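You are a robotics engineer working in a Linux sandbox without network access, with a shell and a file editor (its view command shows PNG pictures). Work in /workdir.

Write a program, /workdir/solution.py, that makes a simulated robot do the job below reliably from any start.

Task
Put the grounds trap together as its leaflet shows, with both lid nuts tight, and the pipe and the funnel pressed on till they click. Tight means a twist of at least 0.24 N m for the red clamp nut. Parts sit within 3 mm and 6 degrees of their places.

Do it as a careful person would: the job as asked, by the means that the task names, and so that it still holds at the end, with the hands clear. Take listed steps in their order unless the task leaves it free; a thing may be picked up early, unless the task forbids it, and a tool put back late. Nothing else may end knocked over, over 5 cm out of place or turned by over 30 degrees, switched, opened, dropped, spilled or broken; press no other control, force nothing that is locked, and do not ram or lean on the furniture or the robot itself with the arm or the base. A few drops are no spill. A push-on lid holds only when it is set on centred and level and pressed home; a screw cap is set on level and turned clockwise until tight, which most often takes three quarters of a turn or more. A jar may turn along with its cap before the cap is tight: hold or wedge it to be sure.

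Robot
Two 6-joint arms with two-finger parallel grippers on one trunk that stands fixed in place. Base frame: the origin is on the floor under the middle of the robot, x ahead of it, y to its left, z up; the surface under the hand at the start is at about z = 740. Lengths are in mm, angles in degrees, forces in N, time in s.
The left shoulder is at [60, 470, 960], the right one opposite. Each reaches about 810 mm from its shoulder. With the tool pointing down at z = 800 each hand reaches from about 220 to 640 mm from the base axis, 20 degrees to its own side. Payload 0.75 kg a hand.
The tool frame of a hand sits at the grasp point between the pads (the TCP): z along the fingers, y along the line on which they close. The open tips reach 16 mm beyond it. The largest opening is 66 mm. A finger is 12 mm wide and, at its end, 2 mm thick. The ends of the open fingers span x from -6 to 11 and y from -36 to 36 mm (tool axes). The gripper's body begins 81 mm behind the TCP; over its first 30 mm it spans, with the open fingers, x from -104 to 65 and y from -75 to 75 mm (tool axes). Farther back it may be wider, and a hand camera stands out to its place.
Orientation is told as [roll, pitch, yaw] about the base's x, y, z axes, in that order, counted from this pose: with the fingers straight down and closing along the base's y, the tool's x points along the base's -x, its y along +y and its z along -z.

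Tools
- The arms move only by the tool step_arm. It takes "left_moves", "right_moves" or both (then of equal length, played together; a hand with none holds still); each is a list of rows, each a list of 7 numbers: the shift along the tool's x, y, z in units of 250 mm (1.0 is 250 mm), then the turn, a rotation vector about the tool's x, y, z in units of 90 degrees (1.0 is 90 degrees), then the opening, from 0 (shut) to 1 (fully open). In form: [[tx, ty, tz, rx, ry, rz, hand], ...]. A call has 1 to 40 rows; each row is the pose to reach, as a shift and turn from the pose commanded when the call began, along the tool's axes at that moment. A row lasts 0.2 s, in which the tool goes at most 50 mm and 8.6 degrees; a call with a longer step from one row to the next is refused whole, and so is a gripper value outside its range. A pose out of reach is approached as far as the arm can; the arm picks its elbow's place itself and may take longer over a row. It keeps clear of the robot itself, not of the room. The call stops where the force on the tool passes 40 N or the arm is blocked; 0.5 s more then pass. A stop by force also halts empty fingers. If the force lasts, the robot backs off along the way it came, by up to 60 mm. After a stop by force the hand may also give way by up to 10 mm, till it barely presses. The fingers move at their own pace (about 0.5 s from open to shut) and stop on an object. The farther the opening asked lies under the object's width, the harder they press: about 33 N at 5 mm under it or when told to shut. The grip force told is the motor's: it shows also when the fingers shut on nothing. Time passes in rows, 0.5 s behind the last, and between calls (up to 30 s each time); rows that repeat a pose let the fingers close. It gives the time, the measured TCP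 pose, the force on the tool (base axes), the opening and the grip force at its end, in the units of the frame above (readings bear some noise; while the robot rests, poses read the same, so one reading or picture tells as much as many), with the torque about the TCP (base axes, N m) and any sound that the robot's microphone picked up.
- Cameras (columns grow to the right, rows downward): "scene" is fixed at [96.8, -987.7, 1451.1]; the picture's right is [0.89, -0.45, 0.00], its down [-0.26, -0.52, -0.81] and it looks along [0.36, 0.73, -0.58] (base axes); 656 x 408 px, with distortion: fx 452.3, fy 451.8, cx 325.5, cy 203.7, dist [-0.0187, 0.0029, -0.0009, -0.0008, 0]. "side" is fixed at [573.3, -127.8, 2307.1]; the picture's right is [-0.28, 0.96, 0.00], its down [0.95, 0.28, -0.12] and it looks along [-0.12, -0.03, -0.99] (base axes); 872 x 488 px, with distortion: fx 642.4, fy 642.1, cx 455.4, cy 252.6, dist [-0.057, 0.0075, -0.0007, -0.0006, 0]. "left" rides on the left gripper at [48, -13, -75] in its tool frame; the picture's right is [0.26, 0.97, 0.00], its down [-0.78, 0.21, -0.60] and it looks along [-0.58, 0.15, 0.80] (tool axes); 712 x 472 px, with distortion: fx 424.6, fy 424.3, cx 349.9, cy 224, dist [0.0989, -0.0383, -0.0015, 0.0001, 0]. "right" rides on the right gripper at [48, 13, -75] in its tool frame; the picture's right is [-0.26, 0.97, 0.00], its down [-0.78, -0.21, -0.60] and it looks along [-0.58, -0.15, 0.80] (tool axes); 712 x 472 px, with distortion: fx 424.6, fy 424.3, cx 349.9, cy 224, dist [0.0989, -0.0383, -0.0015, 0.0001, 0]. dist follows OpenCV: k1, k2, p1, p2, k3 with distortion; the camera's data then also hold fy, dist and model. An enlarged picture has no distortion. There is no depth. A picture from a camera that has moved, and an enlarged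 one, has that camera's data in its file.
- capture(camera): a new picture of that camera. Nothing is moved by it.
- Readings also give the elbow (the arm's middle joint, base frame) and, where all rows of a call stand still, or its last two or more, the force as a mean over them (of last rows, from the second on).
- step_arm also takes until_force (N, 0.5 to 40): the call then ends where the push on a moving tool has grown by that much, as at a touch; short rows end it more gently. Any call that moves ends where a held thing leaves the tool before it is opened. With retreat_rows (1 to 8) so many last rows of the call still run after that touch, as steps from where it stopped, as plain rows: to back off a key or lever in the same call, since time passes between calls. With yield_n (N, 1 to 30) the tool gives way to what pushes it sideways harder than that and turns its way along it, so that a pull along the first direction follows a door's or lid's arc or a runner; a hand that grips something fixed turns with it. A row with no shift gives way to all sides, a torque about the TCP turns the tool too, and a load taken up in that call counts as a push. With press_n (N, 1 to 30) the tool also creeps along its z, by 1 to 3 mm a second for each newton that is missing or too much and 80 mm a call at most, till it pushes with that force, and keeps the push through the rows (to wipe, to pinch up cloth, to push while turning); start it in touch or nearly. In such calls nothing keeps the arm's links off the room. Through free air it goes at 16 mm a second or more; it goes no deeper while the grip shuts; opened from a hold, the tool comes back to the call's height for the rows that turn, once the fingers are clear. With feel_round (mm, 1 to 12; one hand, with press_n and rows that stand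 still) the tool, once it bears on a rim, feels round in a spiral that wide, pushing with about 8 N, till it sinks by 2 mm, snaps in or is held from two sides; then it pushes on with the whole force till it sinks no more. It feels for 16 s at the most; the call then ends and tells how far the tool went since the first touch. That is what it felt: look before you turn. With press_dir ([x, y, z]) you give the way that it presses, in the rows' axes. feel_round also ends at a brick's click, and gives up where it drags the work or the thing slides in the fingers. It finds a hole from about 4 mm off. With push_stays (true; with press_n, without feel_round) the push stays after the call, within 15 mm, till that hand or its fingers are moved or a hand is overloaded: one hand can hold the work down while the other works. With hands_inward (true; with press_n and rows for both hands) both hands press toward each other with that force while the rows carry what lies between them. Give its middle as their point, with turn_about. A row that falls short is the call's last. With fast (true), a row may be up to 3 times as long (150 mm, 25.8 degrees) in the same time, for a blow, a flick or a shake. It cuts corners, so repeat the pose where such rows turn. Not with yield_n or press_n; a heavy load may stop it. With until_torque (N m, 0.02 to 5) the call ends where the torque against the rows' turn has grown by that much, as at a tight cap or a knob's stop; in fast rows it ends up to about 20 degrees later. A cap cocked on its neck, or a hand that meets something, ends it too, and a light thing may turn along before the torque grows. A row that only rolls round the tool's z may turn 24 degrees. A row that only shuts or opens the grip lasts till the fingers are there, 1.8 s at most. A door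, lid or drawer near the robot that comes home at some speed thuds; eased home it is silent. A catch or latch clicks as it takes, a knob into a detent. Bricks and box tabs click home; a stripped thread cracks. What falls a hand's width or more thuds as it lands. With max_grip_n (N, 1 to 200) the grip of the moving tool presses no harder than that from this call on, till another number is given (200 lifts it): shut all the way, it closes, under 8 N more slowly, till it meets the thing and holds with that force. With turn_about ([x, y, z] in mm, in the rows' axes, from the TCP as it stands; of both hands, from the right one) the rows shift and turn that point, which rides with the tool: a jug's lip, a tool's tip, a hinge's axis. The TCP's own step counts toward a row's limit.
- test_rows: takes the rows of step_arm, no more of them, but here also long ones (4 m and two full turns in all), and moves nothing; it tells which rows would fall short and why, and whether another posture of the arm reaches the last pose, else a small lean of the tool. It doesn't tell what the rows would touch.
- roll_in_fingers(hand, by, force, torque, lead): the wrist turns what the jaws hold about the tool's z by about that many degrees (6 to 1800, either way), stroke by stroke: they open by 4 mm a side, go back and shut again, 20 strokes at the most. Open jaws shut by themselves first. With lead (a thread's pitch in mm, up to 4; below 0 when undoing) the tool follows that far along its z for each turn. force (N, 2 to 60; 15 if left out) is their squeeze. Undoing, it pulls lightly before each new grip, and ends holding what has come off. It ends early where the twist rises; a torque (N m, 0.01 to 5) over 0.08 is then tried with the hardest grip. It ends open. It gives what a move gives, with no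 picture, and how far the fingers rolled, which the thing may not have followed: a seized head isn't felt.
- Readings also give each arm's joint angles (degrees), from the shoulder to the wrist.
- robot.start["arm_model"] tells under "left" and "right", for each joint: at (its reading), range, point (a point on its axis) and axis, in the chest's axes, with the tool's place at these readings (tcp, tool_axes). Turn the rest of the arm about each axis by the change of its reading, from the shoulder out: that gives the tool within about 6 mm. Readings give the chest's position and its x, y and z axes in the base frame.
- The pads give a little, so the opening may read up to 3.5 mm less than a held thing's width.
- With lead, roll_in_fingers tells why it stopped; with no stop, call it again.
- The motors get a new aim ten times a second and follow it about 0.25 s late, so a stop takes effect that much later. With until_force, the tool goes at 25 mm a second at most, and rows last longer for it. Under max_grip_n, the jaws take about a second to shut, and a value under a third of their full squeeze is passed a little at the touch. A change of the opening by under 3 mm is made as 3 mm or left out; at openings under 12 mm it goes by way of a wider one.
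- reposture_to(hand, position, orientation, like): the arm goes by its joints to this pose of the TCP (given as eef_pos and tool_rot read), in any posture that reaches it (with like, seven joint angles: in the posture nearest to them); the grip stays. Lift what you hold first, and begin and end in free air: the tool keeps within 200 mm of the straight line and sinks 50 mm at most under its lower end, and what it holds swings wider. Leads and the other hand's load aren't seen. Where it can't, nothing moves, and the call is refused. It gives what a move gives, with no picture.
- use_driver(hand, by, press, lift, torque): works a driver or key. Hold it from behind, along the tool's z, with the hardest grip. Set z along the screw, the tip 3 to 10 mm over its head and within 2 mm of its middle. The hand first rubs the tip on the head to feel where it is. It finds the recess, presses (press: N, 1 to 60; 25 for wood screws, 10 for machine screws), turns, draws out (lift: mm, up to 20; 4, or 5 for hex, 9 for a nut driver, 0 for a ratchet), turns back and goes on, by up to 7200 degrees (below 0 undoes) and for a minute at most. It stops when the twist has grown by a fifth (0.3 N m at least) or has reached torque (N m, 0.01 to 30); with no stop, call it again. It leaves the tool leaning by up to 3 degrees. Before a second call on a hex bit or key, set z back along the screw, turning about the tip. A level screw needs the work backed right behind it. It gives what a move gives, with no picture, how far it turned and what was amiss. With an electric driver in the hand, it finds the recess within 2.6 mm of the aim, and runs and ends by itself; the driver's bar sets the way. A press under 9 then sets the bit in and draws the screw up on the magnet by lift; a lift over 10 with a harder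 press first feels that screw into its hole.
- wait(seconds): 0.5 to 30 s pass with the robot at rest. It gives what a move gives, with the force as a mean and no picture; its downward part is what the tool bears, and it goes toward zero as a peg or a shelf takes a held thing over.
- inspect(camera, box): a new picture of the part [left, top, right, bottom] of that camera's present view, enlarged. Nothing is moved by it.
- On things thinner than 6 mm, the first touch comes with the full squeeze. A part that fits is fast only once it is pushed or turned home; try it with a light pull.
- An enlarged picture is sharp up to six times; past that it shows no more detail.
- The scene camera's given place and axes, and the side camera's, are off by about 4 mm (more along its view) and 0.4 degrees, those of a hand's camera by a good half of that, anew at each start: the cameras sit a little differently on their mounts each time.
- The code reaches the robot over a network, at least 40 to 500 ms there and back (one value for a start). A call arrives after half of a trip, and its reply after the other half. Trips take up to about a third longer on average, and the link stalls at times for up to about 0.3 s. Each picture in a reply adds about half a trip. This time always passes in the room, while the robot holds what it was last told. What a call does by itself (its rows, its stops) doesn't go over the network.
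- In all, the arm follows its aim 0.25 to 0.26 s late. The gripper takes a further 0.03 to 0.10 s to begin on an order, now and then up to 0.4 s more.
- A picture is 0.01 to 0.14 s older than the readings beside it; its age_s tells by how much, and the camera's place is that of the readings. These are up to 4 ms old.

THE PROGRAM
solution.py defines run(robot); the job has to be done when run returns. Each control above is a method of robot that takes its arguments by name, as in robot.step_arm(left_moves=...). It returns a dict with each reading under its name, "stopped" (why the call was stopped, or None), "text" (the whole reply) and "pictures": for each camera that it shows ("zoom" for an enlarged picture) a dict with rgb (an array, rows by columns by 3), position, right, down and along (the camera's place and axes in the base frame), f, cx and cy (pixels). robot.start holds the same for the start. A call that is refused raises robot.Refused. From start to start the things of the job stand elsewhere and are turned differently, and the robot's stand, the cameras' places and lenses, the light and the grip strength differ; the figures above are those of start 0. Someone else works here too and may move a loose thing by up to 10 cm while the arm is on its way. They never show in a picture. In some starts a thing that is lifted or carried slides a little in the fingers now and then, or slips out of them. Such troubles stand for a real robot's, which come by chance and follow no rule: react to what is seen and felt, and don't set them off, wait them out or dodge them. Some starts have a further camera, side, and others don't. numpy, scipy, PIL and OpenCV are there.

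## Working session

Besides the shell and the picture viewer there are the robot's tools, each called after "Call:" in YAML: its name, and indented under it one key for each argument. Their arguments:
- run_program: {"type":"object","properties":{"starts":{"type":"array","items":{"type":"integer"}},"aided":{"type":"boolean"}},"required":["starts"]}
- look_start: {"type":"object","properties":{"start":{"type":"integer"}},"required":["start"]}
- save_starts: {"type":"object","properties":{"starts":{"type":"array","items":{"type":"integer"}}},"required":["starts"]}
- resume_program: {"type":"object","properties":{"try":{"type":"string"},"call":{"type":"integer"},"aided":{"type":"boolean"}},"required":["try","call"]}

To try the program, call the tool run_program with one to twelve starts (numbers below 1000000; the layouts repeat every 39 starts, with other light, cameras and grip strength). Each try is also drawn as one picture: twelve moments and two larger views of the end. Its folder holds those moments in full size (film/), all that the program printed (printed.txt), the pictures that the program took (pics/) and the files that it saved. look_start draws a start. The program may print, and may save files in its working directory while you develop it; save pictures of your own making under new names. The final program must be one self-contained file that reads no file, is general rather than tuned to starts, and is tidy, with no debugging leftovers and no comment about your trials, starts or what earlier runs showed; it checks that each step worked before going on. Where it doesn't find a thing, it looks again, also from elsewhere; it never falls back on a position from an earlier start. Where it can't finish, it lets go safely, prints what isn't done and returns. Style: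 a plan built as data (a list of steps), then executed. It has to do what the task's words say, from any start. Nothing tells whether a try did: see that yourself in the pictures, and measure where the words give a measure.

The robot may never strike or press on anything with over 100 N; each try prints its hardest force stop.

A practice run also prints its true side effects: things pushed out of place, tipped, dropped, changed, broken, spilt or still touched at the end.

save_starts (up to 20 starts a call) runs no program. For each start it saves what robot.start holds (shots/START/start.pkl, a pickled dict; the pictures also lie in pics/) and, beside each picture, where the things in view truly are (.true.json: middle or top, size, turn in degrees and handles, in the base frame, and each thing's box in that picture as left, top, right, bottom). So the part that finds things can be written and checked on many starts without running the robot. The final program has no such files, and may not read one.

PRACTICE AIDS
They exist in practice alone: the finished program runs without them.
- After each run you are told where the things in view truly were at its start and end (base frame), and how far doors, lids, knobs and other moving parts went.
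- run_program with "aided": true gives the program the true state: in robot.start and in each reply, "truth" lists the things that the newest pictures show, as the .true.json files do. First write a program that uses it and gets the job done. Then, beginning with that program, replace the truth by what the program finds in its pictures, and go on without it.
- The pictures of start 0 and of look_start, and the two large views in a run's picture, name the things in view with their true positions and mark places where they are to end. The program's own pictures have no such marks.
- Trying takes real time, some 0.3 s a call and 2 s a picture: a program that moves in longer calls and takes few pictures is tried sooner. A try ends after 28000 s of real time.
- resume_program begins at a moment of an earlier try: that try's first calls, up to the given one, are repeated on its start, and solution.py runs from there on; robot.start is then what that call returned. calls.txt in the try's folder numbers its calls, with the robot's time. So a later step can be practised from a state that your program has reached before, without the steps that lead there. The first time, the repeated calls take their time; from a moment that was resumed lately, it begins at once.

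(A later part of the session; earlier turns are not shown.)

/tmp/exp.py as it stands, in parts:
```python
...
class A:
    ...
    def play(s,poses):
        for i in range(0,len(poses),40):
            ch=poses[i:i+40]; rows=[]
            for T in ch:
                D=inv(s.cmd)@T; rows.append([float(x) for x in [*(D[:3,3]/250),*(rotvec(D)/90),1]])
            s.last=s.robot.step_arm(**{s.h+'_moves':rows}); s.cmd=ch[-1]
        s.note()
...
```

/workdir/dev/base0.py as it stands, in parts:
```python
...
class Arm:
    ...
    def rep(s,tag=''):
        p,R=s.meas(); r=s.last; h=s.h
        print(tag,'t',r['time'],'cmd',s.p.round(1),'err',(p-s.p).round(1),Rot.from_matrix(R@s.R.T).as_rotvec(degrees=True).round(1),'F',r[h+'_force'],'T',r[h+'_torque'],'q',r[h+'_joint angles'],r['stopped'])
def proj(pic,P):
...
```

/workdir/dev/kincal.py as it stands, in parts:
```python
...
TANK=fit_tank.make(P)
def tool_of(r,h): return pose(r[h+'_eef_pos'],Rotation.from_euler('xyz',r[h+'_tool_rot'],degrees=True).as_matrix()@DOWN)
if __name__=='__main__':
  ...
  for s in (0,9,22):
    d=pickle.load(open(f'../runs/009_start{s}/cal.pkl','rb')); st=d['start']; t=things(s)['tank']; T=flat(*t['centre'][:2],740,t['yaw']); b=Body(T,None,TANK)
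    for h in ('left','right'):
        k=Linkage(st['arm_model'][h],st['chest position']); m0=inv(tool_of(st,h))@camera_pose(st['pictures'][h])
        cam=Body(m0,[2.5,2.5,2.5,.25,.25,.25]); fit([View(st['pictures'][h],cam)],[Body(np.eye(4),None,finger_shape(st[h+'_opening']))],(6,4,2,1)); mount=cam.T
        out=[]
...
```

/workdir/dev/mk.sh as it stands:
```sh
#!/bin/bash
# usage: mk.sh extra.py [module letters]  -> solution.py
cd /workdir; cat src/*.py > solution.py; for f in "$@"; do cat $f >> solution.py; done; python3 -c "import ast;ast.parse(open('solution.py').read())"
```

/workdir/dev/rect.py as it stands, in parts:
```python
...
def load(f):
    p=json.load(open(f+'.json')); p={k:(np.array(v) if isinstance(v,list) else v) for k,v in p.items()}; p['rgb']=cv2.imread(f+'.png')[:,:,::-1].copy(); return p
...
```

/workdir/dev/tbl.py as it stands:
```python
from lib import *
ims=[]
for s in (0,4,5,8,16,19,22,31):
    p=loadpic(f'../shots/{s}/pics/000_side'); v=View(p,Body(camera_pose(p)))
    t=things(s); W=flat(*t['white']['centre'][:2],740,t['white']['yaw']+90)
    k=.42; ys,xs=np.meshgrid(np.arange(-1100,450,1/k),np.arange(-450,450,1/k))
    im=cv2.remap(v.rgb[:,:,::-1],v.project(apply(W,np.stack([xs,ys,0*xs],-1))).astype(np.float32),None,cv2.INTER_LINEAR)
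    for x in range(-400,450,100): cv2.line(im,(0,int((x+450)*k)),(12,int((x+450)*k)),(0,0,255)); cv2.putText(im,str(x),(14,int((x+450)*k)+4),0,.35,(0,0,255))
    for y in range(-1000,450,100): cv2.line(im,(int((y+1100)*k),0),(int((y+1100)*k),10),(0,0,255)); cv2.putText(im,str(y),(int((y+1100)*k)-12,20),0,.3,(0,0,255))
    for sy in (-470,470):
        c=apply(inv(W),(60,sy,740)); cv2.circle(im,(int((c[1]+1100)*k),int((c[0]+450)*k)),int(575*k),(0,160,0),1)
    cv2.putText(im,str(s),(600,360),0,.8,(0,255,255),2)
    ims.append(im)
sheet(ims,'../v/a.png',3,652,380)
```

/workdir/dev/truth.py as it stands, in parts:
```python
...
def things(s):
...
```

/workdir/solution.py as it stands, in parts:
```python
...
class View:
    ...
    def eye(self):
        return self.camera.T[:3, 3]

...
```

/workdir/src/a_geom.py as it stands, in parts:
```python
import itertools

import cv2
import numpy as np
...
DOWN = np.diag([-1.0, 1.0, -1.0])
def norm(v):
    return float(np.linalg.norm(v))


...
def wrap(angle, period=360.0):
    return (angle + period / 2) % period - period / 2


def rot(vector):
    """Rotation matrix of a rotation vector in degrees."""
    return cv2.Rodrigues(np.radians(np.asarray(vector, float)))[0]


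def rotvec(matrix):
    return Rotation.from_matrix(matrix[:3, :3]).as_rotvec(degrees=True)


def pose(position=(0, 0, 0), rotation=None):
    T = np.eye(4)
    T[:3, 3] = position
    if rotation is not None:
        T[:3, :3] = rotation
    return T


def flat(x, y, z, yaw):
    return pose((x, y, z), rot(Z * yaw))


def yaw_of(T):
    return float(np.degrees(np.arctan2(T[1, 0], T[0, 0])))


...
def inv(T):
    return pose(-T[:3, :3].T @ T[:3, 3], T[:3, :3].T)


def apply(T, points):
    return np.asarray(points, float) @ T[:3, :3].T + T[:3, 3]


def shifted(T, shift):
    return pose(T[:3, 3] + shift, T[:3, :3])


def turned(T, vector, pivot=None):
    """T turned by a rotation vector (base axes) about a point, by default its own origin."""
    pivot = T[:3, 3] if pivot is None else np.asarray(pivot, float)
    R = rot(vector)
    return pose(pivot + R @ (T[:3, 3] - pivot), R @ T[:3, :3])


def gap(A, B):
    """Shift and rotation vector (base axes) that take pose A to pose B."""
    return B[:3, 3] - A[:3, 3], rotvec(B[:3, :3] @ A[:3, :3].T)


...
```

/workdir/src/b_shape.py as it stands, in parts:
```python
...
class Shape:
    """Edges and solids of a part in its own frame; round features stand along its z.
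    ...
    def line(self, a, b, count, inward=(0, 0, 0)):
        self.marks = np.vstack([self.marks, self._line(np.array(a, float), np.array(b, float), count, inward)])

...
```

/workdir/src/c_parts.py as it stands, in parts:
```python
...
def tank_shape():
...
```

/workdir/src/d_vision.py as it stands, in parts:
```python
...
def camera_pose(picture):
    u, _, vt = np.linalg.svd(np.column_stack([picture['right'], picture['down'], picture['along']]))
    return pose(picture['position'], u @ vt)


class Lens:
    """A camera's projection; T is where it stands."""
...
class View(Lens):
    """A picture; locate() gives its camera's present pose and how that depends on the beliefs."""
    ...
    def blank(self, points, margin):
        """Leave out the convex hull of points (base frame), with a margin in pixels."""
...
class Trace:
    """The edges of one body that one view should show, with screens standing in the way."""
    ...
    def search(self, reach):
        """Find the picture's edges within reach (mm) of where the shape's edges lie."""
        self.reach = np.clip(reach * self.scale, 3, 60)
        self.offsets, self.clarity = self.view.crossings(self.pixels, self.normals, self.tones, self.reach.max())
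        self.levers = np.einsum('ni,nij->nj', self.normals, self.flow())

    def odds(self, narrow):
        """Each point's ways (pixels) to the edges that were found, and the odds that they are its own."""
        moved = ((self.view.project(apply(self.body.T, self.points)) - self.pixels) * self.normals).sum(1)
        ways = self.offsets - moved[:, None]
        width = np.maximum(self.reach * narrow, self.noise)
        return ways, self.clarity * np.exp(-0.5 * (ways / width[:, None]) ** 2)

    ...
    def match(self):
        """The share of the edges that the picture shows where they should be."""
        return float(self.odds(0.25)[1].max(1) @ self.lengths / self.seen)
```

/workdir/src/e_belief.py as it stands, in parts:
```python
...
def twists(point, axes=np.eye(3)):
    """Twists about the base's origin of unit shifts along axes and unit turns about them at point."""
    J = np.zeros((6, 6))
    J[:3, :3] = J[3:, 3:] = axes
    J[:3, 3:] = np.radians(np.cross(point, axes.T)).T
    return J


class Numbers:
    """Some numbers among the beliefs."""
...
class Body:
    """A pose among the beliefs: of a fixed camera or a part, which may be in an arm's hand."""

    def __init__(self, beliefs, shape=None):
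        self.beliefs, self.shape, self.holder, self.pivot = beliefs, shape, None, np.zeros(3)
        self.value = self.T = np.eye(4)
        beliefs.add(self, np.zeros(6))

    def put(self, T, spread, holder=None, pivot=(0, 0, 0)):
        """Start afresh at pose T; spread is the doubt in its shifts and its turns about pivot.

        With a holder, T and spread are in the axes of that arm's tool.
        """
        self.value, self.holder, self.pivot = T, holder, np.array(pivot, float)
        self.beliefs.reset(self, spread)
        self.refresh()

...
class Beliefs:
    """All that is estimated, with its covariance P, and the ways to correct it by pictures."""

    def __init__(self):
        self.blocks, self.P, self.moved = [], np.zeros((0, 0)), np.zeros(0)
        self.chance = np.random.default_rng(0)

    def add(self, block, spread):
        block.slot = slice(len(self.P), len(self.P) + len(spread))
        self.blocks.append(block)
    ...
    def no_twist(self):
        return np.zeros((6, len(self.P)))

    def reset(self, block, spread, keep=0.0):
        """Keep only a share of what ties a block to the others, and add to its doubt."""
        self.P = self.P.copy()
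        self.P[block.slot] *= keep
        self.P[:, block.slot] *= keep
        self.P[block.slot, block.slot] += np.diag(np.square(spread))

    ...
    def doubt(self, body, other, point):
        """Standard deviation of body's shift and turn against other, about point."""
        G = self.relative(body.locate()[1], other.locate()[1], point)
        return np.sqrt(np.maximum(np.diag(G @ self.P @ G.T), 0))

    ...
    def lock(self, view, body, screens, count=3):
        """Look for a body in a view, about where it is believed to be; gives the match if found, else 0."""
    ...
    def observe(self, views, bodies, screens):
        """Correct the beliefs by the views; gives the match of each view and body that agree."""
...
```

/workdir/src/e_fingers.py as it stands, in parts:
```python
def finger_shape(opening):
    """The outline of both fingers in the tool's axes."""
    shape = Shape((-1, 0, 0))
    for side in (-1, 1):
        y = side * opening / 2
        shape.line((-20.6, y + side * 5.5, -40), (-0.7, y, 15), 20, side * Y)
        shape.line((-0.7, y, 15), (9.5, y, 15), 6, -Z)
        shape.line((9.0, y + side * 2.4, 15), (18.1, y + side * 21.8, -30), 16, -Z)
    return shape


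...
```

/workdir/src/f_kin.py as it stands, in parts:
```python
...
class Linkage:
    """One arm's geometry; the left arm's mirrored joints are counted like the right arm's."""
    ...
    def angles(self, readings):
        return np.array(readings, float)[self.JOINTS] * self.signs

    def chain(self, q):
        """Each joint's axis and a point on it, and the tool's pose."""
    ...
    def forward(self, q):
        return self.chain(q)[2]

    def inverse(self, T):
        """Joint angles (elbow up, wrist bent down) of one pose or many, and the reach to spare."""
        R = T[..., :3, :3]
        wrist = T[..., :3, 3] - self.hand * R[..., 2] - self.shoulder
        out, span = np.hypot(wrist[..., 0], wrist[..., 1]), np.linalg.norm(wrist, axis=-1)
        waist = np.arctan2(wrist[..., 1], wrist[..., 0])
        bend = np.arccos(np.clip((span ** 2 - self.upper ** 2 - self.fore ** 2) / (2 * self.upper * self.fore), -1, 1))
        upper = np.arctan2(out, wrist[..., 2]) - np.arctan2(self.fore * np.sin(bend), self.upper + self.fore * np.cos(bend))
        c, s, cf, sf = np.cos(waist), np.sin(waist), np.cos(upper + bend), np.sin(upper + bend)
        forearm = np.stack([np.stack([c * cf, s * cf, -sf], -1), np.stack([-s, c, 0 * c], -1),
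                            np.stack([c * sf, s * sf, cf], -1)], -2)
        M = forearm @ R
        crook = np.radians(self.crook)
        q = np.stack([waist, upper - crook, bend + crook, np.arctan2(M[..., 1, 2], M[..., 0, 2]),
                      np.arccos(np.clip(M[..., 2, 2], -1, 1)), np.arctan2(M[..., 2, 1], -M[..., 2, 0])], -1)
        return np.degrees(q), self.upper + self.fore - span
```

```bash
cd /workdir; rm src/e_fingers.py; python3 - <<'E'
s=open('/workdir/src/f_kin.py').read()
s=s.replace('''    def inverse(self, T):''','''    def jacobian(self, q):
        """The TCP's shift and the tool's turn (base axes) for a degree in each joint."""
        axes, points, T = self.chain(q)
        return np.c_[np.radians(np.cross(axes, T[:3, 3] - points)), axes].T

    def loads(self, q):
        """The share of its greatest load by gravity that each joint bears."""
        upper, fore, roll, pitch = np.radians([q[..., 1] + self.crook, q[..., 1] + q[..., 2], q[..., 3], q[..., 4]])
        hand = np.cos(pitch) * np.sin(fore) + np.sin(pitch) * np.cos(roll) * np.cos(fore)
        elbow = np.sin(fore) + 0.2 * hand
        wrist = np.sin(pitch) * np.cos(fore) + np.cos(pitch) * np.cos(roll) * np.sin(fore)
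        return np.stack([0 * fore, 0.6 * np.sin(upper) + 0.4 * elbow, elbow,
                         np.sin(pitch) * np.sin(roll) * np.sin(fore), wrist, 0 * fore], -1)

    def inverse(self, T):''')
open('/workdir/src/f_kin.py','w').write(s)
s=open('/workdir/src/e_belief.py').read()
s=s.replace('''which may be in an arm's hand."""

''','''which may be in an arm's hand.

    It counts as seen where a view shows at least so many mm of its edges, and enough of them match.
    """

    least, enough = 40.0, 0.4

''')
open('/workdir/src/e_belief.py','w').write(s)
s=open('/workdir/src/a_geom.py').read()
s=s.replace('import itertools\n','import itertools\nfrom functools import partial\n')
open('/workdir/src/a_geom.py','w').write(s)
E
cat > src/g_arm.py <<'E'


# ----------------------------------------------------------------------------------------------
# An arm: where its hand truly is, and how to bring it to a pose in spite of its soft joints
# ----------------------------------------------------------------------------------------------

OPEN = 66.0


def finger_shape(opening):
    """The outline of both fingers in the tool's axes."""
    shape = Shape((-1, 0, 0))
    for side in (-1, 1):
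        y = side * opening / 2
        shape.line((-20.6, y + side * 5.5, -40), (-0.7, y, 15), 20, side * Y)
        shape.line((-0.7, y, 15), (9.5, y, 15), 6, -Z)
        shape.line((9.0, y + side * 2.4, 15), (18.1, y + side * 21.8, -30), 16, -Z)
    return shape


def finger_hulls(opening):
    """Corners of convex pieces that cover the fingers, in the tool's axes."""
    blade = [(-0.7, 0, 15), (9.5, 0, 15), (9, 2.4, 15), (-26, 7, -55), (22.1, 30.4, -50), (30, 0, -52), (-26, 30, -55)]
    root = [(x, y, z) for x, z in ((34, -55), (30, -49), (-26, -55), (-26, -72), (30, -66)) for y in (1, 23, 45)]
    return [(np.array(corners, float) + Y * opening / 2) * (1, side, 1) for side in (-1, 1) for corners in (blade, root)]


def corners_of(low, high):
    return np.array(list(itertools.product(*zip(low, high))), float)


class Arm:
    """One arm. Joint angles q are as the motors read; poses are where the fingers truly are."""

    ERRORS = [2.2] * 6 + [0, 0.6, 0.6, 0.25, 0.25, 0] + [0.8] * 3 + [0.25] * 3 + [1.2] * 3 + [0.12] * 3
    WOBBLE = [0.45] * 3 + [0.09] * 3

    def __init__(self, robot, name, beliefs):
        start = robot.start
        self.robot, self.name, self.beliefs = robot, name, beliefs
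        self.links = Linkage(start['arm_model'][name], start['chest position'])
        self.side = np.sign(self.links.shoulder[1])
        self.errors, self.wobble = Numbers(beliefs, self.ERRORS), Numbers(beliefs, self.WOBBLE)
        self.q = self.links.angles(start[name + '_joint angles'])
        self.read(start)
        self.commanded, self.in_step = self.links.forward(self.q), False
        self.asked, self.held = OPEN, None
        self.lag, self.play = np.array([0, 0.4, 0, 0, 0, 0]), np.array([0.25, 1.1, 0.4, 0.3, 0.35, 0.3])
        self.lens = Lens(start['pictures'][name], np.eye(4))
        self.mount = self.measure_mount(start['pictures'][name])

    def measure_mount(self, picture):
        """The camera's pose on the tool, from where it sees its own fingers."""
        beliefs = Beliefs()
        camera, fingers = Body(beliefs), Body(beliefs, finger_shape(self.opening))
        camera.put(inv(self.links.forward(self.q)) @ camera_pose(picture), [2.5] * 3 + [0.25] * 3)
        beliefs.lock(View(picture, camera.locate), fingers, ())
        return camera.value

    def read(self, reply):
        """Take over a reply's readings; joint angles and pose together are finer than either."""
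        q = self.links.angles(reply[self.name + '_joint angles'])
        turn = Rotation.from_euler('xyz', reply[self.name + '_tool_rot'], degrees=True).as_matrix()
        miss = np.r_[gap(self.links.forward(q), pose(reply[self.name + '_eef_pos'], turn @ DOWN))]
        J, weights = self.links.jacobian(q), np.repeat([0.15, 0.05], 3) ** -2.0
        q = q + np.linalg.solve(J.T @ (J * weights[:, None]) + np.eye(6) / 0.04 ** 2, J.T @ (weights * miss))
        keep = np.exp(-np.abs(q - self.q).max() / 20)
        self.wobble.value = self.wobble.value * keep
        self.beliefs.reset(self.wobble, self.wobble.spread * np.sqrt(1 - keep ** 2), keep)
        self.q, self.opening = q, reply[self.name + '_opening']
        self.force, self.torque = np.array(reply[self.name + '_force']), np.array(reply[self.name + '_torque'])

    def _corrections(self):
        offsets, sag, tool, base = self.errors.value.reshape(4, 6)
        return (offsets, sag, pose(tool[:3], rot(tool[3:])),
                shifted(turned(np.eye(4), base[3:], self.links.shoulder), base[:3]))

    def locate(self, q=None):
        """The tool's true pose at joint angles q, and its twist for a change in each belief."""
        q = self.q if q is None else q
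        offsets, sag, tool, base = self._corrections()
        loads = self.links.loads(q)
        axes, points, T = self.links.chain(q + offsets + sag * loads)
        T = shifted(turned(base @ T @ tool, self.wobble.value[3:]), self.wobble.value[:3])
        joints, J = np.c_[np.radians(np.cross(points, axes)), axes].T, self.beliefs.no_twist()
        J[:, self.errors.slot] = np.hstack([joints, joints * loads, twists(T[:3, 3], T[:3, :3]), twists(points[0])])
        J[:, self.wobble.slot] = twists(T[:3, 3])
        return T, J

    def tool(self, q=None):
        return self.locate(q)[0]

    def locate_camera(self, q):
        T, J = self.locate(q)
        return T @ self.mount, J

    def joints_for(self, T):
        """Joint angles for one true pose or many, and the reach to spare (below 0: out of reach)."""
        offsets, sag, tool, base = self._corrections()
        T = np.array(T)
        T[..., :3, 3] -= self.wobble.value[:3]
        T[..., :3, :3] = rot(-self.wobble.value[3:]) @ T[..., :3, :3]
        q, spare = self.links.inverse(inv(base) @ T @ inv(tool))
        q = q - offsets - sag * self.links.loads(q - offsets)
        q[..., 5] = wrap(q[..., 5])
        room = np.minimum(q - self.links.low, self.links.high - q).min(-1) - 5
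        room = np.minimum(room, np.minimum(q[..., 4] - 15, 110 - np.abs(q[..., 3])))
        return q, np.minimum(np.minimum(spare - 3, 10 * room), 10 * (q[..., 2] - self.links.crook - 9))

    def outline(self, q=None):
        """Shoulder, elbow, wrist and the back of the gripper, roughly where they truly are."""
        q = self.q if q is None else q
        _, points, T = self.links.chain(q + self.errors.value[:6])
        return np.array([points[0], points[2], points[3], T[:3, 3] - 110 * T[:3, 2]])
E
cat > dev/lib.py <<'E'
import glob,pickle,json,sys,time
for _f in sorted(glob.glob('/workdir/src/*.py')):
    exec(compile(open(_f).read(),_f,'exec'),globals())
from sheet import sheet
from truth import things
np.set_printoptions(precision=2,suppress=True,linewidth=190)
def loadpic(f):
    p=json.load(open(f+'.json')); p={k:(np.array(v) if isinstance(v,list) else v) for k,v in p.items()}; p['rgb']=cv2.imread(f+'.png')[:,:,::-1].copy(); return p
def overlay(view,bodies,s=1,crop=None,mask=True,screens=()):
    im=view.rgb[:,:,::-1].copy()
    if mask:
        cs,_=cv2.findContours(1-view.free,cv2.RETR_LIST,cv2.CHAIN_APPROX_NONE); cv2.drawContours(im,cs,-1,(255,0,255),1)
    x0,y0=0,0
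    if crop: x0,y0,x1,y1=crop; im=im[y0:y1,x0:x1]
    im=cv2.resize(im,None,fx=s,fy=s,interpolation=cv2.INTER_CUBIC)
    for b in bodies:
        t=Trace(view,b,[*bodies,*screens])
        if len(t.points)<1: continue
        t.search(1.2); m=t.odds(0.25)[1].max(1)
        for p,n,q in zip(t.pixels,t.normals,m):
            c=((p-(x0,y0)+.5)*s-.5); d=np.array([-n[1],n[0]])*2
            cv2.line(im,tuple(np.rint((c-d)*16).astype(int)),tuple(np.rint((c+d)*16).astype(int)),(0,200,0) if q>0.3 else (0,0,255),1,cv2.LINE_AA,4)
    return im
E
mv dev/fit_*.py dev/fit[2-5].py dev/kincal.py dev/rect.py dev/base0.py dev/tbl.py old/; cp dev/sheet.py dev/truth.py old/
cat > dev/t_cal.py <<'E'
from lib import *
class R: pass
for s in (0,9,22):
    d=pickle.load(open(f'../runs/009_start{s}/cal.pkl','rb')); r=R(); r.start=st=d['start']; t=things(s)['tank']
    B=Beliefs(); arms={h:Arm(r,h,B) for h in ('left','right')}
    tank=Body(B,tank_shape()); tank.put(flat(t['centre'][0]+6,t['centre'][1]-5,740,t['yaw']+2),[10,10,.3,.1,.1,3])
    cams={c:Body(B) for c in ('scene','side')}
    for c in cams: cams[c].put(camera_pose(st['pictures'][c]),[4,4,4,.4,.4,.4])
    for n,c,p in d['zoom']:
        if 'tank' in n: t0=time.time(); m=B.observe([View(p,cams[c].locate)],[tank],[tank]); print(c,np.round(list(m.values()),2),round(time.time()-t0,2),tank.T[:3,3]-[*t['centre'][:2],740],round(yaw_of(tank.T)-t['yaw'],2))
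    for h,lg,tool,p,_ in d['hand']:
        a=arms[h]; k=a.links; qq=np.zeros(7); qq[k.JOINTS]=lg[3]*k.signs
        a.read({h+'_joint angles':qq,h+'_eef_pos':tool[:3,3],h+'_tool_rot':Rotation.from_matrix(tool[:3,:3]@DOWN).as_euler('xyz',degrees=True),h+'_opening':66,h+'_force':0,h+'_torque':0})
        t0=time.time(); v=View(p,partial(a.locate_camera,a.q)); T0=a.tool()
        for hull in finger_hulls(66): v.blank(apply(T0,hull),3)
        before=inv(tank.T)@T0; sd=B.doubt(a,tank,T0[:3,3]); m=B.observe([v],[tank],[tank]); g=gap(before,inv(tank.T)@a.tool())
        print(h[0],np.round(list(m.values()),2),'%.2fs'%(time.time()-t0),'miss %.2f mm %.2f deg'%(norm(g[0]),norm(g[1])),'pred %.2f %.2f'%(norm(sd[:3]),norm(sd[3:])))
    for a in arms.values(): print(a.errors.value,a.mount[:3,3])
    print(tank.T[:3,3]-[*t['centre'][:2],740],round(yaw_of(tank.T)-t['yaw'],2))
E
cd dev; python3 t_cal.py
```

```text
scene [0.67] 0.24 [ 6.93 -1.2  -0.04] -0.05
side [0.61] 0.25 [ 4.51 -1.99 -0.05] 0.06
l [0.67] 0.28s miss 10.24 mm 4.36 deg pred 39.45 5.48
l [0.61] 0.17s miss 0.66 mm 0.79 deg pred 3.59 0.77
l [0.63] 0.18s miss 1.97 mm 0.19 deg pred 2.19 0.46
l [0.61] 0.19s miss 0.49 mm 0.24 deg pred 1.19 0.22
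l [0.61] 0.15s miss 0.30 mm 0.20 deg pred 1.26 0.23
l [0.66] 0.15s miss 0.40 mm 0.12 deg pred 1.35 0.25
l [0.57] 0.05s miss 0.17 mm 0.12 deg pred 1.34 0.22
l [0.63] 0.05s miss 0.32 mm 0.14 deg pred 1.19 0.20
l [0.64] 0.04s miss 0.18 mm 0.07 deg pred 0.90 0.15
l [0.58] 0.04s miss 0.51 mm 0.10 deg pred 1.08 0.19
l [0.6] 0.04s miss 0.21 mm 0.05 deg pred 0.97 0.17
l [0.62] 0.04s miss 0.35 mm 0.03 deg pred 0.89 0.16
r [0.67] 0.32s miss 4.25 mm 2.95 deg pred 34.31 5.47
r [0.68] 0.20s miss 2.58 mm 0.35 deg pred 2.25 0.33
r [0.68] 0.17s miss 0.57 mm 0.16 deg pred 1.41 0.29
r [0.69] 0.18s miss 0.88 mm 0.17 deg pred 1.42 0.25
r [0.66] 0.05s miss 0.38 mm 0.19 deg pred 1.19 0.21
r [0.67] 0.18s miss 0.46 mm 0.14 deg pred 1.16 0.21
r [0.63] 0.14s miss 0.73 mm 0.14 deg pred 1.26 0.24
r [0.64] 0.14s miss 0.99 mm 0.20 deg pred 1.80 0.31
r [0.65] 0.19s miss 0.63 mm 0.11 deg pred 1.26 0.26
r [0.63] 0.15s miss 0.60 mm 0.14 deg pred 1.44 0.28
r [0.6] 0.04s miss 0.96 mm 0.05 deg pred 1.21 0.21
r [0.61] 0.04s miss 0.31 mm 0.11 deg pred 1.01 0.19
[ 1.18 -0.4  -0.07 -2.76  1.36  5.9   0.    0.09 -0.05 -0.06 -0.02  0.   -0.07 -0.15  0.44  0.02 -0.22  0.07  1.05  0.94  0.13 -0.09  0.32  0.  ] [ 47.33 -14.79 -76.54]
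[ 1.22  0.29 -0.4  -2.53 -0.9   2.03  0.   -0.09  0.12 -0.04 -0.04  0.   -0.5   0.1   0.65 -0.14  0.01  0.02 -1.07 -1.01 -1.9  -0.07 -0.1   0.  ] [ 47.08  11.7  -76.54]
[1.84 0.76 0.06] 0.59
scene [0.73] 0.26 [0.71 4.98 0.01] -0.3
side [0.63] 0.25 [-1.4   0.73  0.02] 0.07
l [0.7] 0.28s miss 3.29 mm 0.71 deg pred 33.16 5.47
l [0.65] 0.19s miss 0.72 mm 0.25 deg pred 3.46 0.66
l [0.69] 0.18s miss 0.55 mm 0.12 deg pred 1.66 0.39
l [0.65] 0.11s miss 0.23 mm 0.07 deg pred 1.61 0.26
l [0.68] 0.14s miss 0.55 mm 0.16 deg pred 1.63 0.30
l [0.7] 0.04s miss 0.24 mm 0.07 deg pred 1.11 0.19
l [0.65] 0.04s miss 0.15 mm 0.04 deg pred 1.10 0.19
l [0.68] 0.04s miss 0.36 mm 0.07 deg pred 1.20 0.22
l [0.66] 0.04s miss 0.56 mm 0.14 deg pred 1.24 0.22
l [0.69] 0.18s miss 0.62 mm 0.21 deg pred 1.37 0.25
l [0.66] 0.04s miss 0.51 mm 0.04 deg pred 1.07 0.20
l [0.66] 0.05s miss 0.57 mm 0.10 deg pred 0.98 0.18
r [0.61] 0.28s miss 4.48 mm 2.46 deg pred 34.35 5.47
r [0.63] 0.20s miss 2.34 mm 0.19 deg pred 2.40 0.39
r [0.61] 0.15s miss 0.35 mm 0.14 deg pred 1.54 0.27
r [0.63] 0.19s miss 0.88 mm 0.18 deg pred 1.68 0.34
r [0.62] 0.18s miss 0.48 mm 0.17 deg pred 1.25 0.22
r [0.62] 0.16s miss 0.25 mm 0.05 deg pred 1.24 0.25
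r [0.59] 0.04s miss 0.29 mm 0.07 deg pred 1.01 0.17
r [0.61] 0.04s miss 0.59 mm 0.08 deg pred 1.02 0.18
r [0.65] 0.04s miss 0.51 mm 0.13 deg pred 1.10 0.19
r [0.63] 0.15s miss 0.15 mm 0.04 deg pred 1.40 0.23
r [0.64] 0.04s miss 0.36 mm 0.12 deg pred 1.33 0.23
r [0.67] 0.18s miss 0.30 mm 0.16 deg pred 1.25 0.22
[ 0.32 -0.01  0.02  0.54  0.38  0.32  0.   -0.01  0.04 -0.03  0.03  0.   -0.51 -0.06  0.58 -0.11  0.06  0.    0.34 -0.38 -0.32  0.08  0.02  0.  ] [ 51.62 -14.46 -81.1 ]
[ 0.67 -0.05  0.29 -0.73 -2.34  1.52  0.    0.17 -0.15  0.   -0.11  0.    0.01  0.28  0.03  0.06  0.02  0.02 -1.12  0.15 -0.18 -0.12 -0.09  0.  ] [ 47.    12.54 -74.65]
[1.95 2.72 0.05] 0.33
scene [0.7] 0.24 [-0.11 -1.82 -0.03] -0.03
side [0.62] 0.25 [-0.18 -1.88 -0.04] 0.11
l [0.67] 0.26s miss 5.78 mm 2.35 deg pred 35.06 5.47
l [0.72] 0.18s miss 0.66 mm 0.14 deg pred 1.96 0.26
l [0.67] 0.18s miss 0.66 mm 0.06 deg pred 1.55 0.19
l [0.62] 0.04s miss 0.37 mm 0.07 deg pred 1.00 0.18
l [0.6] 0.19s miss 0.50 mm 0.21 deg pred 1.42 0.27
l [0.64] 0.19s miss 0.79 mm 0.20 deg pred 2.04 0.34
l [0.64] 0.04s miss 0.13 mm 0.07 deg pred 1.15 0.21
l [0.64] 0.11s miss 0.75 mm 0.12 deg pred 1.21 0.22
l [0.63] 0.04s miss 0.36 mm 0.08 deg pred 1.08 0.20
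l [0.67] 0.04s miss 0.45 mm 0.14 deg pred 1.10 0.20
l [0.6] 0.17s miss 0.41 mm 0.14 deg pred 1.29 0.23
l [0.6] 0.04s miss 0.50 mm 0.05 deg pred 0.94 0.17
r [0.68] 0.30s miss 3.38 mm 2.91 deg pred 32.34 5.47
r [0.69] 0.18s miss 0.98 mm 0.10 deg pred 2.72 0.29
r [0.65] 0.18s miss 0.56 mm 0.26 deg pred 2.10 0.37
r [0.64] 0.14s miss 0.41 mm 0.08 deg pred 1.47 0.26
r [0.65] 0.05s miss 0.33 mm 0.10 deg pred 1.11 0.22
r [0.67] 0.11s miss 0.57 mm 0.10 deg pred 1.64 0.29
r [0.65] 0.04s miss 0.60 mm 0.11 deg pred 1.37 0.23
r [0.65] 0.19s miss 0.60 mm 0.13 deg pred 1.19 0.21
r [0.68] 0.05s miss 0.22 mm 0.09 deg pred 1.17 0.23
r [0.64] 0.04s miss 0.34 mm 0.13 deg pred 1.08 0.19
r [0.68] 0.18s miss 0.24 mm 0.07 deg pred 1.18 0.22
r [0.68] 0.04s miss 1.12 mm 0.23 deg pred 1.16 0.21
[-0.48  0.46 -0.84  1.95  1.12  0.17  0.   -0.01  0.25 -0.07 -0.12  0.   -0.36 -0.55  0.4  -0.06 -0.15  0.    0.71 -0.72 -1.    0.07  0.05 -0.  ] [ 47.92 -10.94 -76.47]
[-0.22 -0.08 -0.06  0.81 -0.68  2.52  0.    0.02  0.22  0.09 -0.12  0.   -0.25  0.25  0.16 -0.15 -0.01  0.03 -0.86  0.11 -0.47  0.04  0.07 -0.  ] [ 45.83  13.68 -75.19]
[0.53 1.23 0.05] 0.36
```

```bash
cd /workdir; sed -i 's/\[2.5\] \* 3 + \[0.25\] \* 3/[3.5] * 3 + [0.25] * 3/' src/g_arm.py
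cat > /tmp/exp1.py <<'E'

import pickle
class Servo(Arm):
    def send(s, aims, **kw):
        poses=[s.links.forward(a) for a in aims]
        for i in range(0,len(poses),40):
            ch=poses[i:i+40]; rows=[]
            for T in ch:
                D=inv(s.commanded)@T; rows.append([float(x) for x in [*(D[:3,3]/250),*(rotvec(D)/90),s.asked/66]])
            s.reply=s.robot.step_arm(**{s.name+'_moves':rows},**kw); s.commanded=ch[-1]; s.read(s.reply)
    def go(s, q, hold=2, relax=1, learn=True):
        q0=s.q; n=int(max(np.abs(q-q0).max()/4,np.abs(q-q0).sum()/5.5,np.abs(q-q0)[:3].sum()/3))+1
        way=np.clip((q-q0)/0.1,-1,1)
        aims=[q0+(q-q0)*(i+1)/n-s.lag+s.play*way for i in range(n)]; aims+=[aims[-1]]*hold+[q-s.lag]*relax
        s.send(aims); e=s.q-q
        s.log.append((q0,q,s.q,s.lag.copy(),s.play.copy(),hold,relax,s.force))
        if learn:
            m=np.abs(way)>=1; s.lag=s.lag+0.35*e*m; s.play=np.clip(s.play-0.25*e*way*m,0,2)
        return np.r_[gap(s.links.forward(q),s.links.forward(s.q))]
def run(robot):
    np.set_printoptions(precision=1,suppress=True,linewidth=200)
    B=Beliefs(); a=Servo(robot,'right',B); a.log=[]; rng=np.random.default_rng(0); out={}
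    J=lambda T:a.links.inverse(T)[0]
    l=Servo(robot,'left',B); l.log=[]; l.go(np.array([20,-30,90,0,110,0.]))
    for k,(p,hold,relax) in enumerate([((400,-200,1000),2,1),((380,-50,1000),2,1),((300,-300,1000),1,1),((380,-50,1000),0,1),((400,-200,1000),2,0)]):
        T=pose(p,DOWN); a.go(J(T),hold,relax); errs=[]
        for i in range(4):
            T=shifted(T,rng.normal(0,6,3)); errs.append([norm(a.go(J(T),hold,relax)[:3]) for _ in range(4)])
        q=a.q; a.read(robot.wait(seconds=3)); print(k,hold,relax,np.array(errs).ravel(),'drift',gap(a.links.forward(q),a.links.forward(a.q))[0])
    out['log']=a.log; pickle.dump(out,open('log.pkl','wb'))
    def rep(tag): print(tag,a.reply['time'],a.reply['stopped'],'pos',a.links.forward(a.q)[:3,3],'err',np.r_[gap(a.commanded,a.links.forward(a.q))],'F',a.force)
    def rel(rows,**kw): a.reply=robot.step_arm(right_moves=rows,**kw); a.read(a.reply)
    a.asked=0; a.go(J(pose((300,-330,1000),DOWN)))
    tb={t['name']:t for t in robot.start['truth']}; p=np.array([260,-300,0.])
    a.go(J(pose(p+Z*900,DOWN))); a.go(J(pose(p+Z*780,DOWN))); a.go(J(pose(p+Z*780,DOWN))); rep('hover'); print(a.opening,a.lag,a.play)
    rel([[0,0,k*5/250,0,0,0,0] for k in range(1,11)],until_force=8); rep('touch'); print(a.reply['text'][:60],'...',a.reply['text'][-500:],list(a.reply))
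    rel([[0,0,0,0,0,0,0]]*3); rep('zero')
    for k in range(3): rel([[0,0,-20/250,0,0,0,0]]*3); rep('up20')
    a.reply=robot.reposture_to(hand='right',position=[260,-300,800],orientation=[0,0,0]); a.read(a.reply); a.commanded=pose((260,-300,800),DOWN); rep('repost'); print(a.reply['text'][-300:])
    a.go(J(pose(p+Z*770,DOWN))); rep('hover')
    for k in range(1,9): a.send([J(pose(p+Z*(770-6*k),DOWN))-a.lag]); rep('push')
    a.go(J(pose(p+Z*762,DOWN)),learn=False); rep('hover')
    rel([[0,0,0,0,0,0,0]]*15,press_n=20); rep('press'); print(a.reply['text'][-400:])
    rel([[0,0,0,0,0,0,0]]*3); rep('zero')
    for k in range(2): rel([[0,0,-20/250,0,0,0,0]]*3); rep('up20')
E
dev/mk.sh /tmp/exp1.py
```

```text
(no output)
```

Call:
run_program:
  starts: [0]
  aided: true

```text
start 0: the program ran to its end; ended at 229 s after 118 calls; force stops 4, the hardest at 62 N; side effects: none; picture: runs/010_start0/film.png
truly, at the start (base frame, mm): grounds trap tank middle [491.0, -190.0, 813.0], turned -86.0 degrees; white baffle middle [520.0, 97.0, 811.0], turned -90.0 degrees; orange baffle middle [520.0, 153.0, 811.0], turned -90.0 degrees; strainer basket middle [596.0, 265.0, 780.0], turned -49.0 degrees; trap lid middle [443.0, -515.0, 758.0], turned -163.0 degrees; white standpipe middle [379.0, 152.0, 759.0], turned 41.0 degrees; red clamp nut middle [329.0, -180.0, 748.0], turned -131.0 degrees; red clamp nut middle [255.0, 53.0, 748.0], turned 153.0 degrees; blue inlet funnel middle [313.0, -72.0, 765.0], turned -119.0 degrees
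truly, at the end (base frame, mm): grounds trap tank middle [491.0, -190.0, 813.0], turned -86.0 degrees; white baffle middle [520.0, 97.0, 811.0], turned -90.0 degrees; orange baffle middle [520.0, 153.0, 811.0], turned -90.0 degrees; strainer basket middle [596.0, 265.0, 780.0], turned -49.0 degrees; trap lid middle [443.0, -515.0, 758.0], turned -163.0 degrees; white standpipe middle [379.0, 152.0, 759.0], turned 41.0 degrees; red clamp nut middle [329.0, -180.0, 748.0], turned -131.0 degrees; red clamp nut middle [255.0, 53.0, 748.0], turned 153.0 degrees; blue inlet funnel middle [313.0, -72.0, 765.0], turned -119.0 degrees
2]
chest position: [-0.0, 0.3, 960.1]
chest axes: [[1.0, 0.0, 0.0], [0.0, 1.0, 0.0], [0.0, 0.0, 1.0]]
hover 212.5 None pos [ 256.7 -302.4  766.1] err [-3.5 -2.6 -4.7 -0.7  0.9  0.2] F [-0.5 -0.1 -1. ]
push 213.4 None pos [ 258.9 -301.2  765.7] err [-2.7 -2.  -0.5 -0.3  0.6  0.3] F [-0.4 -0.6  1.7]
push 214.2 None pos [ 259.  -301.2  759.9] err [-2.7 -2.  -0.3 -0.4  0.6  0.3] F [-0.4 -0.5  1. ]
push 215.2 None pos [ 259.2 -301.1  757. ] err [-2.6 -1.9  2.9 -0.3  0.6  0.3] F [-6.4 -5.6 23.7]
push 216.3 stopped in row 1 (right hand): the force on the tool passed its limit at 62 N (the readings are from after the stop); the commanded pose is now the measured one pos [ 259.4 -301.3  757.1] err [-2.4 -2.1  8.9 -0.6  0.2  0.6] F [-2.9 -6.3 22.7]
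push 217.2 None pos [ 259.4 -301.1  757. ] err [-2.4 -2.  14.8 -0.2  0.5  0.7] F [-5.4 -8.1 28.3]
push 218.3 stopped in row 1 (right hand): the force on the tool passed its limit at 59 N (the readings are from after the stop); the commanded pose is now the measured one pos [ 259.3 -301.1  757.1] err [-2.6 -2.  20.9 -0.2  0.4  0.7] F [-0.6 -0.2  7.3]
push 219.1 None pos [ 259.5 -301.   757.2] err [-2.5 -1.9 26.9 -0.1  0.4  0.7] F [-5.1 -7.1 24.3]
push 220.3 stopped in row 1 (right hand): the force on the tool passed its limit at 57 N (the readings are from after the stop); the commanded pose is now the measured one pos [ 259.2 -301.1  757.1] err [-2.8 -2.  32.9 -0.1  0.4  0.6] F [-0.9  0.2  6.2]
hover 221.8 None pos [ 257.4 -302.6  794.9] err [-4.2 -3.4 30.7 -0.4  0.8  0.6] F [ 0.9  0.  -1.5]
press 224.8 stopped in row 11 (right hand): the force on the tool passed its limit at 53 N (the readings are from after the stop); the commanded pose is now the measured one pos [ 261.8 -299.   757.2] err [ 0.1  0.2 -7.   0.3 -0.1  0.7] F [0.6 1.4 5.2]
elbow: [167.8, -379.2, 1230.8]
right joints allow a turn about the tool's z of: [130.0, -210.0]
chest position: [-0.0, 0.4, 960.1]
chest axes: [[1.0, 0.0, 0.0], [0.0, 1.0, -0.0001], [0.0, 0.0001, 1.0]]
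stops so far: 4, the hardest at 62 N
stopped in row 11 (right hand): the force on the tool passed its limit at 53 N (the readings are from after the stop); the commanded pose is now the measured one
zero 226.0 None pos [ 261.3 -299.5  757.2] err [-0.3 -0.3 -7.   0.2  0.1  0.7] F [ 1.5  1.3 -1.7]
up20 227.3 None pos [ 259.1 -301.1  773.9] err [-2.6 -1.9  9.7 -0.1  0.6  0.7] F [ 0.3  0.1 -2.9]
up20 228.6 None pos [ 256.8 -302.9  793.2] err [-4.9 -3.7 29.  -0.4  1.   0.6] F [-0.7  0.2 -3. ]
```

```bash
cd /workdir; head -c 5200 runs/010_start0/printed.txt
```

```text
0 2 1 [0.2 0.9 0.9 1.3 1.2 0.6 0.8 0.5 0.8 0.7 0.7 1.  0.9 1.1 1.6 1.1] drift [0.1 0.2 0.2]
1 2 1 [6.9 1.  1.8 2.1 1.  1.2 1.9 1.1 1.1 1.3 0.8 0.2 1.5 2.6 0.8 1.4] drift [0.1 0.3 0.5]
2 1 1 [2.8 1.  0.5 0.4 1.3 1.2 1.  1.4 2.  0.8 0.9 0.5 1.  0.9 0.8 0.6] drift [ 0.1 -0.1  0.2]
3 0 1 [11.3  8.7  2.4  1.6  2.3  0.6  2.   2.3  1.8  1.6  0.1  1.3  4.   3.8  6.4  8.8] drift [-0.3 -0.5  1.3]
4 2 0 [4.5 2.5 0.6 2.2 2.4 1.8 2.6 2.1 2.  0.5 0.7 0.3 1.  1.5 1.6 1.2] drift [-0.3 -0.8 -0.7]
hover 202.3 None pos [ 260.4 -301.1  779.9] err [ 0.1 -0.9 -0.8 -0.6 -0.   0. ] F [ 0.3 -0.6 -0.9]
0.0 [ 0.2  0.2 -0.1 -0.6  0.2  0.7] [0.3 1.1 0.3 0.4 0.2 0.4]
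touch 204.5 stopped in row 8 (right hand): the force on the tool changed by as much as was asked; the commanded pose now lies on the row's line, as far along as the tool got pos [ 262.6 -299.3  757.1] err [  2.4   0.8 -23.6  -0.3  -0.5   0.2] F [0.3 0.9 6.4]
time: 204.5
left_eef_pos: [239.7, 540.9, 1201.8]
left_tool_r ... .12, -0.03, 0.01]
right_opening: 0.0
right_grasp_force: 25.4
right_joint angles: [40.4, 16.4, 0.0, 139.7, -0.8, 23.5, 40.9]
right_elbow: [168.0, -378.0, 1231.0]
right joints allow a turn about the tool's z of: [130.0, -210.0]
chest position: [-0.1, 0.4, 960.1]
chest axes: [[1.0, 0.0, 0.0001], [0.0, 1.0, -0.0001], [-0.0001, 0.0001, 1.0]]
stopped in row 8 (right hand): the force on the tool changed by as much as was asked; the commanded pose now lies on the row's line, as far along as the tool got ['stopped', 'text', 'time', 'left_eef_pos', 'left_tool_rot', 'left_force', 'left_torque', 'left_opening', 'left_grasp_force', 'left_joint angles', 'left_elbow', 'right_eef_pos', 'right_tool_rot', 'right_force', 'right_torque', 'right_opening', 'right_grasp_force', 'right_joint angles', 'right_elbow', "right joints allow a turn about the tool's z of", 'chest position', 'chest axes', 'stopped in row 8 (right hand)', 'truth', 'pictures']
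zero 205.8 None pos [ 262.6 -299.2  757.1] err [  2.3   0.9 -23.6  -0.3  -0.4   0.1] F [-1.5  0.5  0.9]
up20 207.1 None pos [ 259.5 -302.2  770.9] err [-0.8 -2.  -9.8 -1.1  0.4  0.1] F [ 0.4  0.6 -3.4]
up20 208.4 None pos [ 257.7 -303.8  789.7] err [-2.6 -3.7  8.9 -1.4  0.7  0. ] F [-0.7  0.5 -2.6]
up20 209.7 None pos [ 257.7 -303.9  810.2] err [-2.6 -3.8 29.5 -1.4  0.7 -0.2] F [ 0.  -0.3 -2.2]
repost 210.6 None pos [ 261.1 -299.5  801.7] err [ 1.1  0.5  1.7  0.1 -0.2  0.2] F [0.5 0.9 0.9]
ht_force: [0.5, 0.9, 0.9]
right_torque: [-0.05, 0.06, 0.01]
right_opening: 0.0
right_grasp_force: 25.5
right_joint angles: [40.4, 7.0, 0.0, 139.2, -0.1, 33.6, 40.2]
right_elbow: [132.8, -408.0, 1251.2]
chest position: [-0.0, 0.3, 960.1]
chest axes: [[1.0, 0.0, 0.0], [0.0, 1.0, 0.0], [0.0, 0.0, 1.0]]
hover 212.5 None pos [ 256.7 -302.4  766.1] err [-3.5 -2.6 -4.7 -0.7  0.9  0.2] F [-0.5 -0.1 -1. ]
push 213.4 None pos [ 258.9 -301.2  765.7] err [-2.7 -2.  -0.5 -0.3  0.6  0.3] F [-0.4 -0.6  1.7]
push 214.2 None pos [ 259.  -301.2  759.9] err [-2.7 -2.  -0.3 -0.4  0.6  0.3] F [-0.4 -0.5  1. ]
push 215.2 None pos [ 259.2 -301.1  757. ] err [-2.6 -1.9  2.9 -0.3  0.6  0.3] F [-6.4 -5.6 23.7]
push 216.3 stopped in row 1 (right hand): the force on the tool passed its limit at 62 N (the readings are from after the stop); the commanded pose is now the measured one pos [ 259.4 -301.3  757.1] err [-2.4 -2.1  8.9 -0.6  0.2  0.6] F [-2.9 -6.3 22.7]
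push 217.2 None pos [ 259.4 -301.1  757. ] err [-2.4 -2.  14.8 -0.2  0.5  0.7] F [-5.4 -8.1 28.3]
push 218.3 stopped in row 1 (right hand): the force on the tool passed its limit at 59 N (the readings are from after the stop); the commanded pose is now the measured one pos [ 259.3 -301.1  757.1] err [-2.6 -2.  20.9 -0.2  0.4  0.7] F [-0.6 -0.2  7.3]
push 219.1 None pos [ 259.5 -301.   757.2] err [-2.5 -1.9 26.9 -0.1  0.4  0.7] F [-5.1 -7.1 24.3]
push 220.3 stopped in row 1 (right hand): the force on the tool passed its limit at 57 N (the readings are from after the stop); the commanded pose is now the measured one pos [ 259.2 -301.1  757.1] err [-2.8 -2.  32.9 -0.1  0.4  0.6] F [-0.9  0.2  6.2]
hover 221.8 None pos [ 257.4 -302.6  794.9] err [-4.2 -3.4 30.7 -0.4  0.8  0.6] F [ 0.9  0.  -1.5]
press 224.8 stopped in row 11 (right hand): the force on the tool passed its limit at 53 N (the readings are from after the stop); the commanded pose is now the measured one pos [ 261.8 -299.   757.2] err [ 0.1  0.2 -7.   0.3 -0.1  0.7] F [0.6 1.4 5.2]
elbow: [167.8, -379.2, 1230.8]
right joints allow a turn about the tool's z of: [130.0, -210.0]
chest position: [-0.0, 0.4, 960.1]
chest axes: [[1.0, 0.0, 0.0], [0.0, 1.0, -0.0001], [0.0, 0.0001, 1.0]]
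stops so far: 4, the hardest at 62 N
stopped in row 11 (right hand): the force on the tool passed its limit at 53 N (the readings are from after the stop); the commanded pose is now the measured one
zero 226.0 None pos [ 261.3 -299.5  757.2] err [-0.3 -0.3 -7.   0.2  0.1  0.7] F [ 1.5  1.3 -1.7]
up20 227.3 None pos [ 259.1 -301.1  773.9] err [-2.6 -1.9  9.7 -0.1  0.6  0.7] F [ 0.3  0.1 -2.9]
up20 228.6 None pos [ 256.8 -302.9  793.2] err [-4.9 -3.7 29.  -0.4  1.   0.6] F [-0.7  0.2 -3. ]
```

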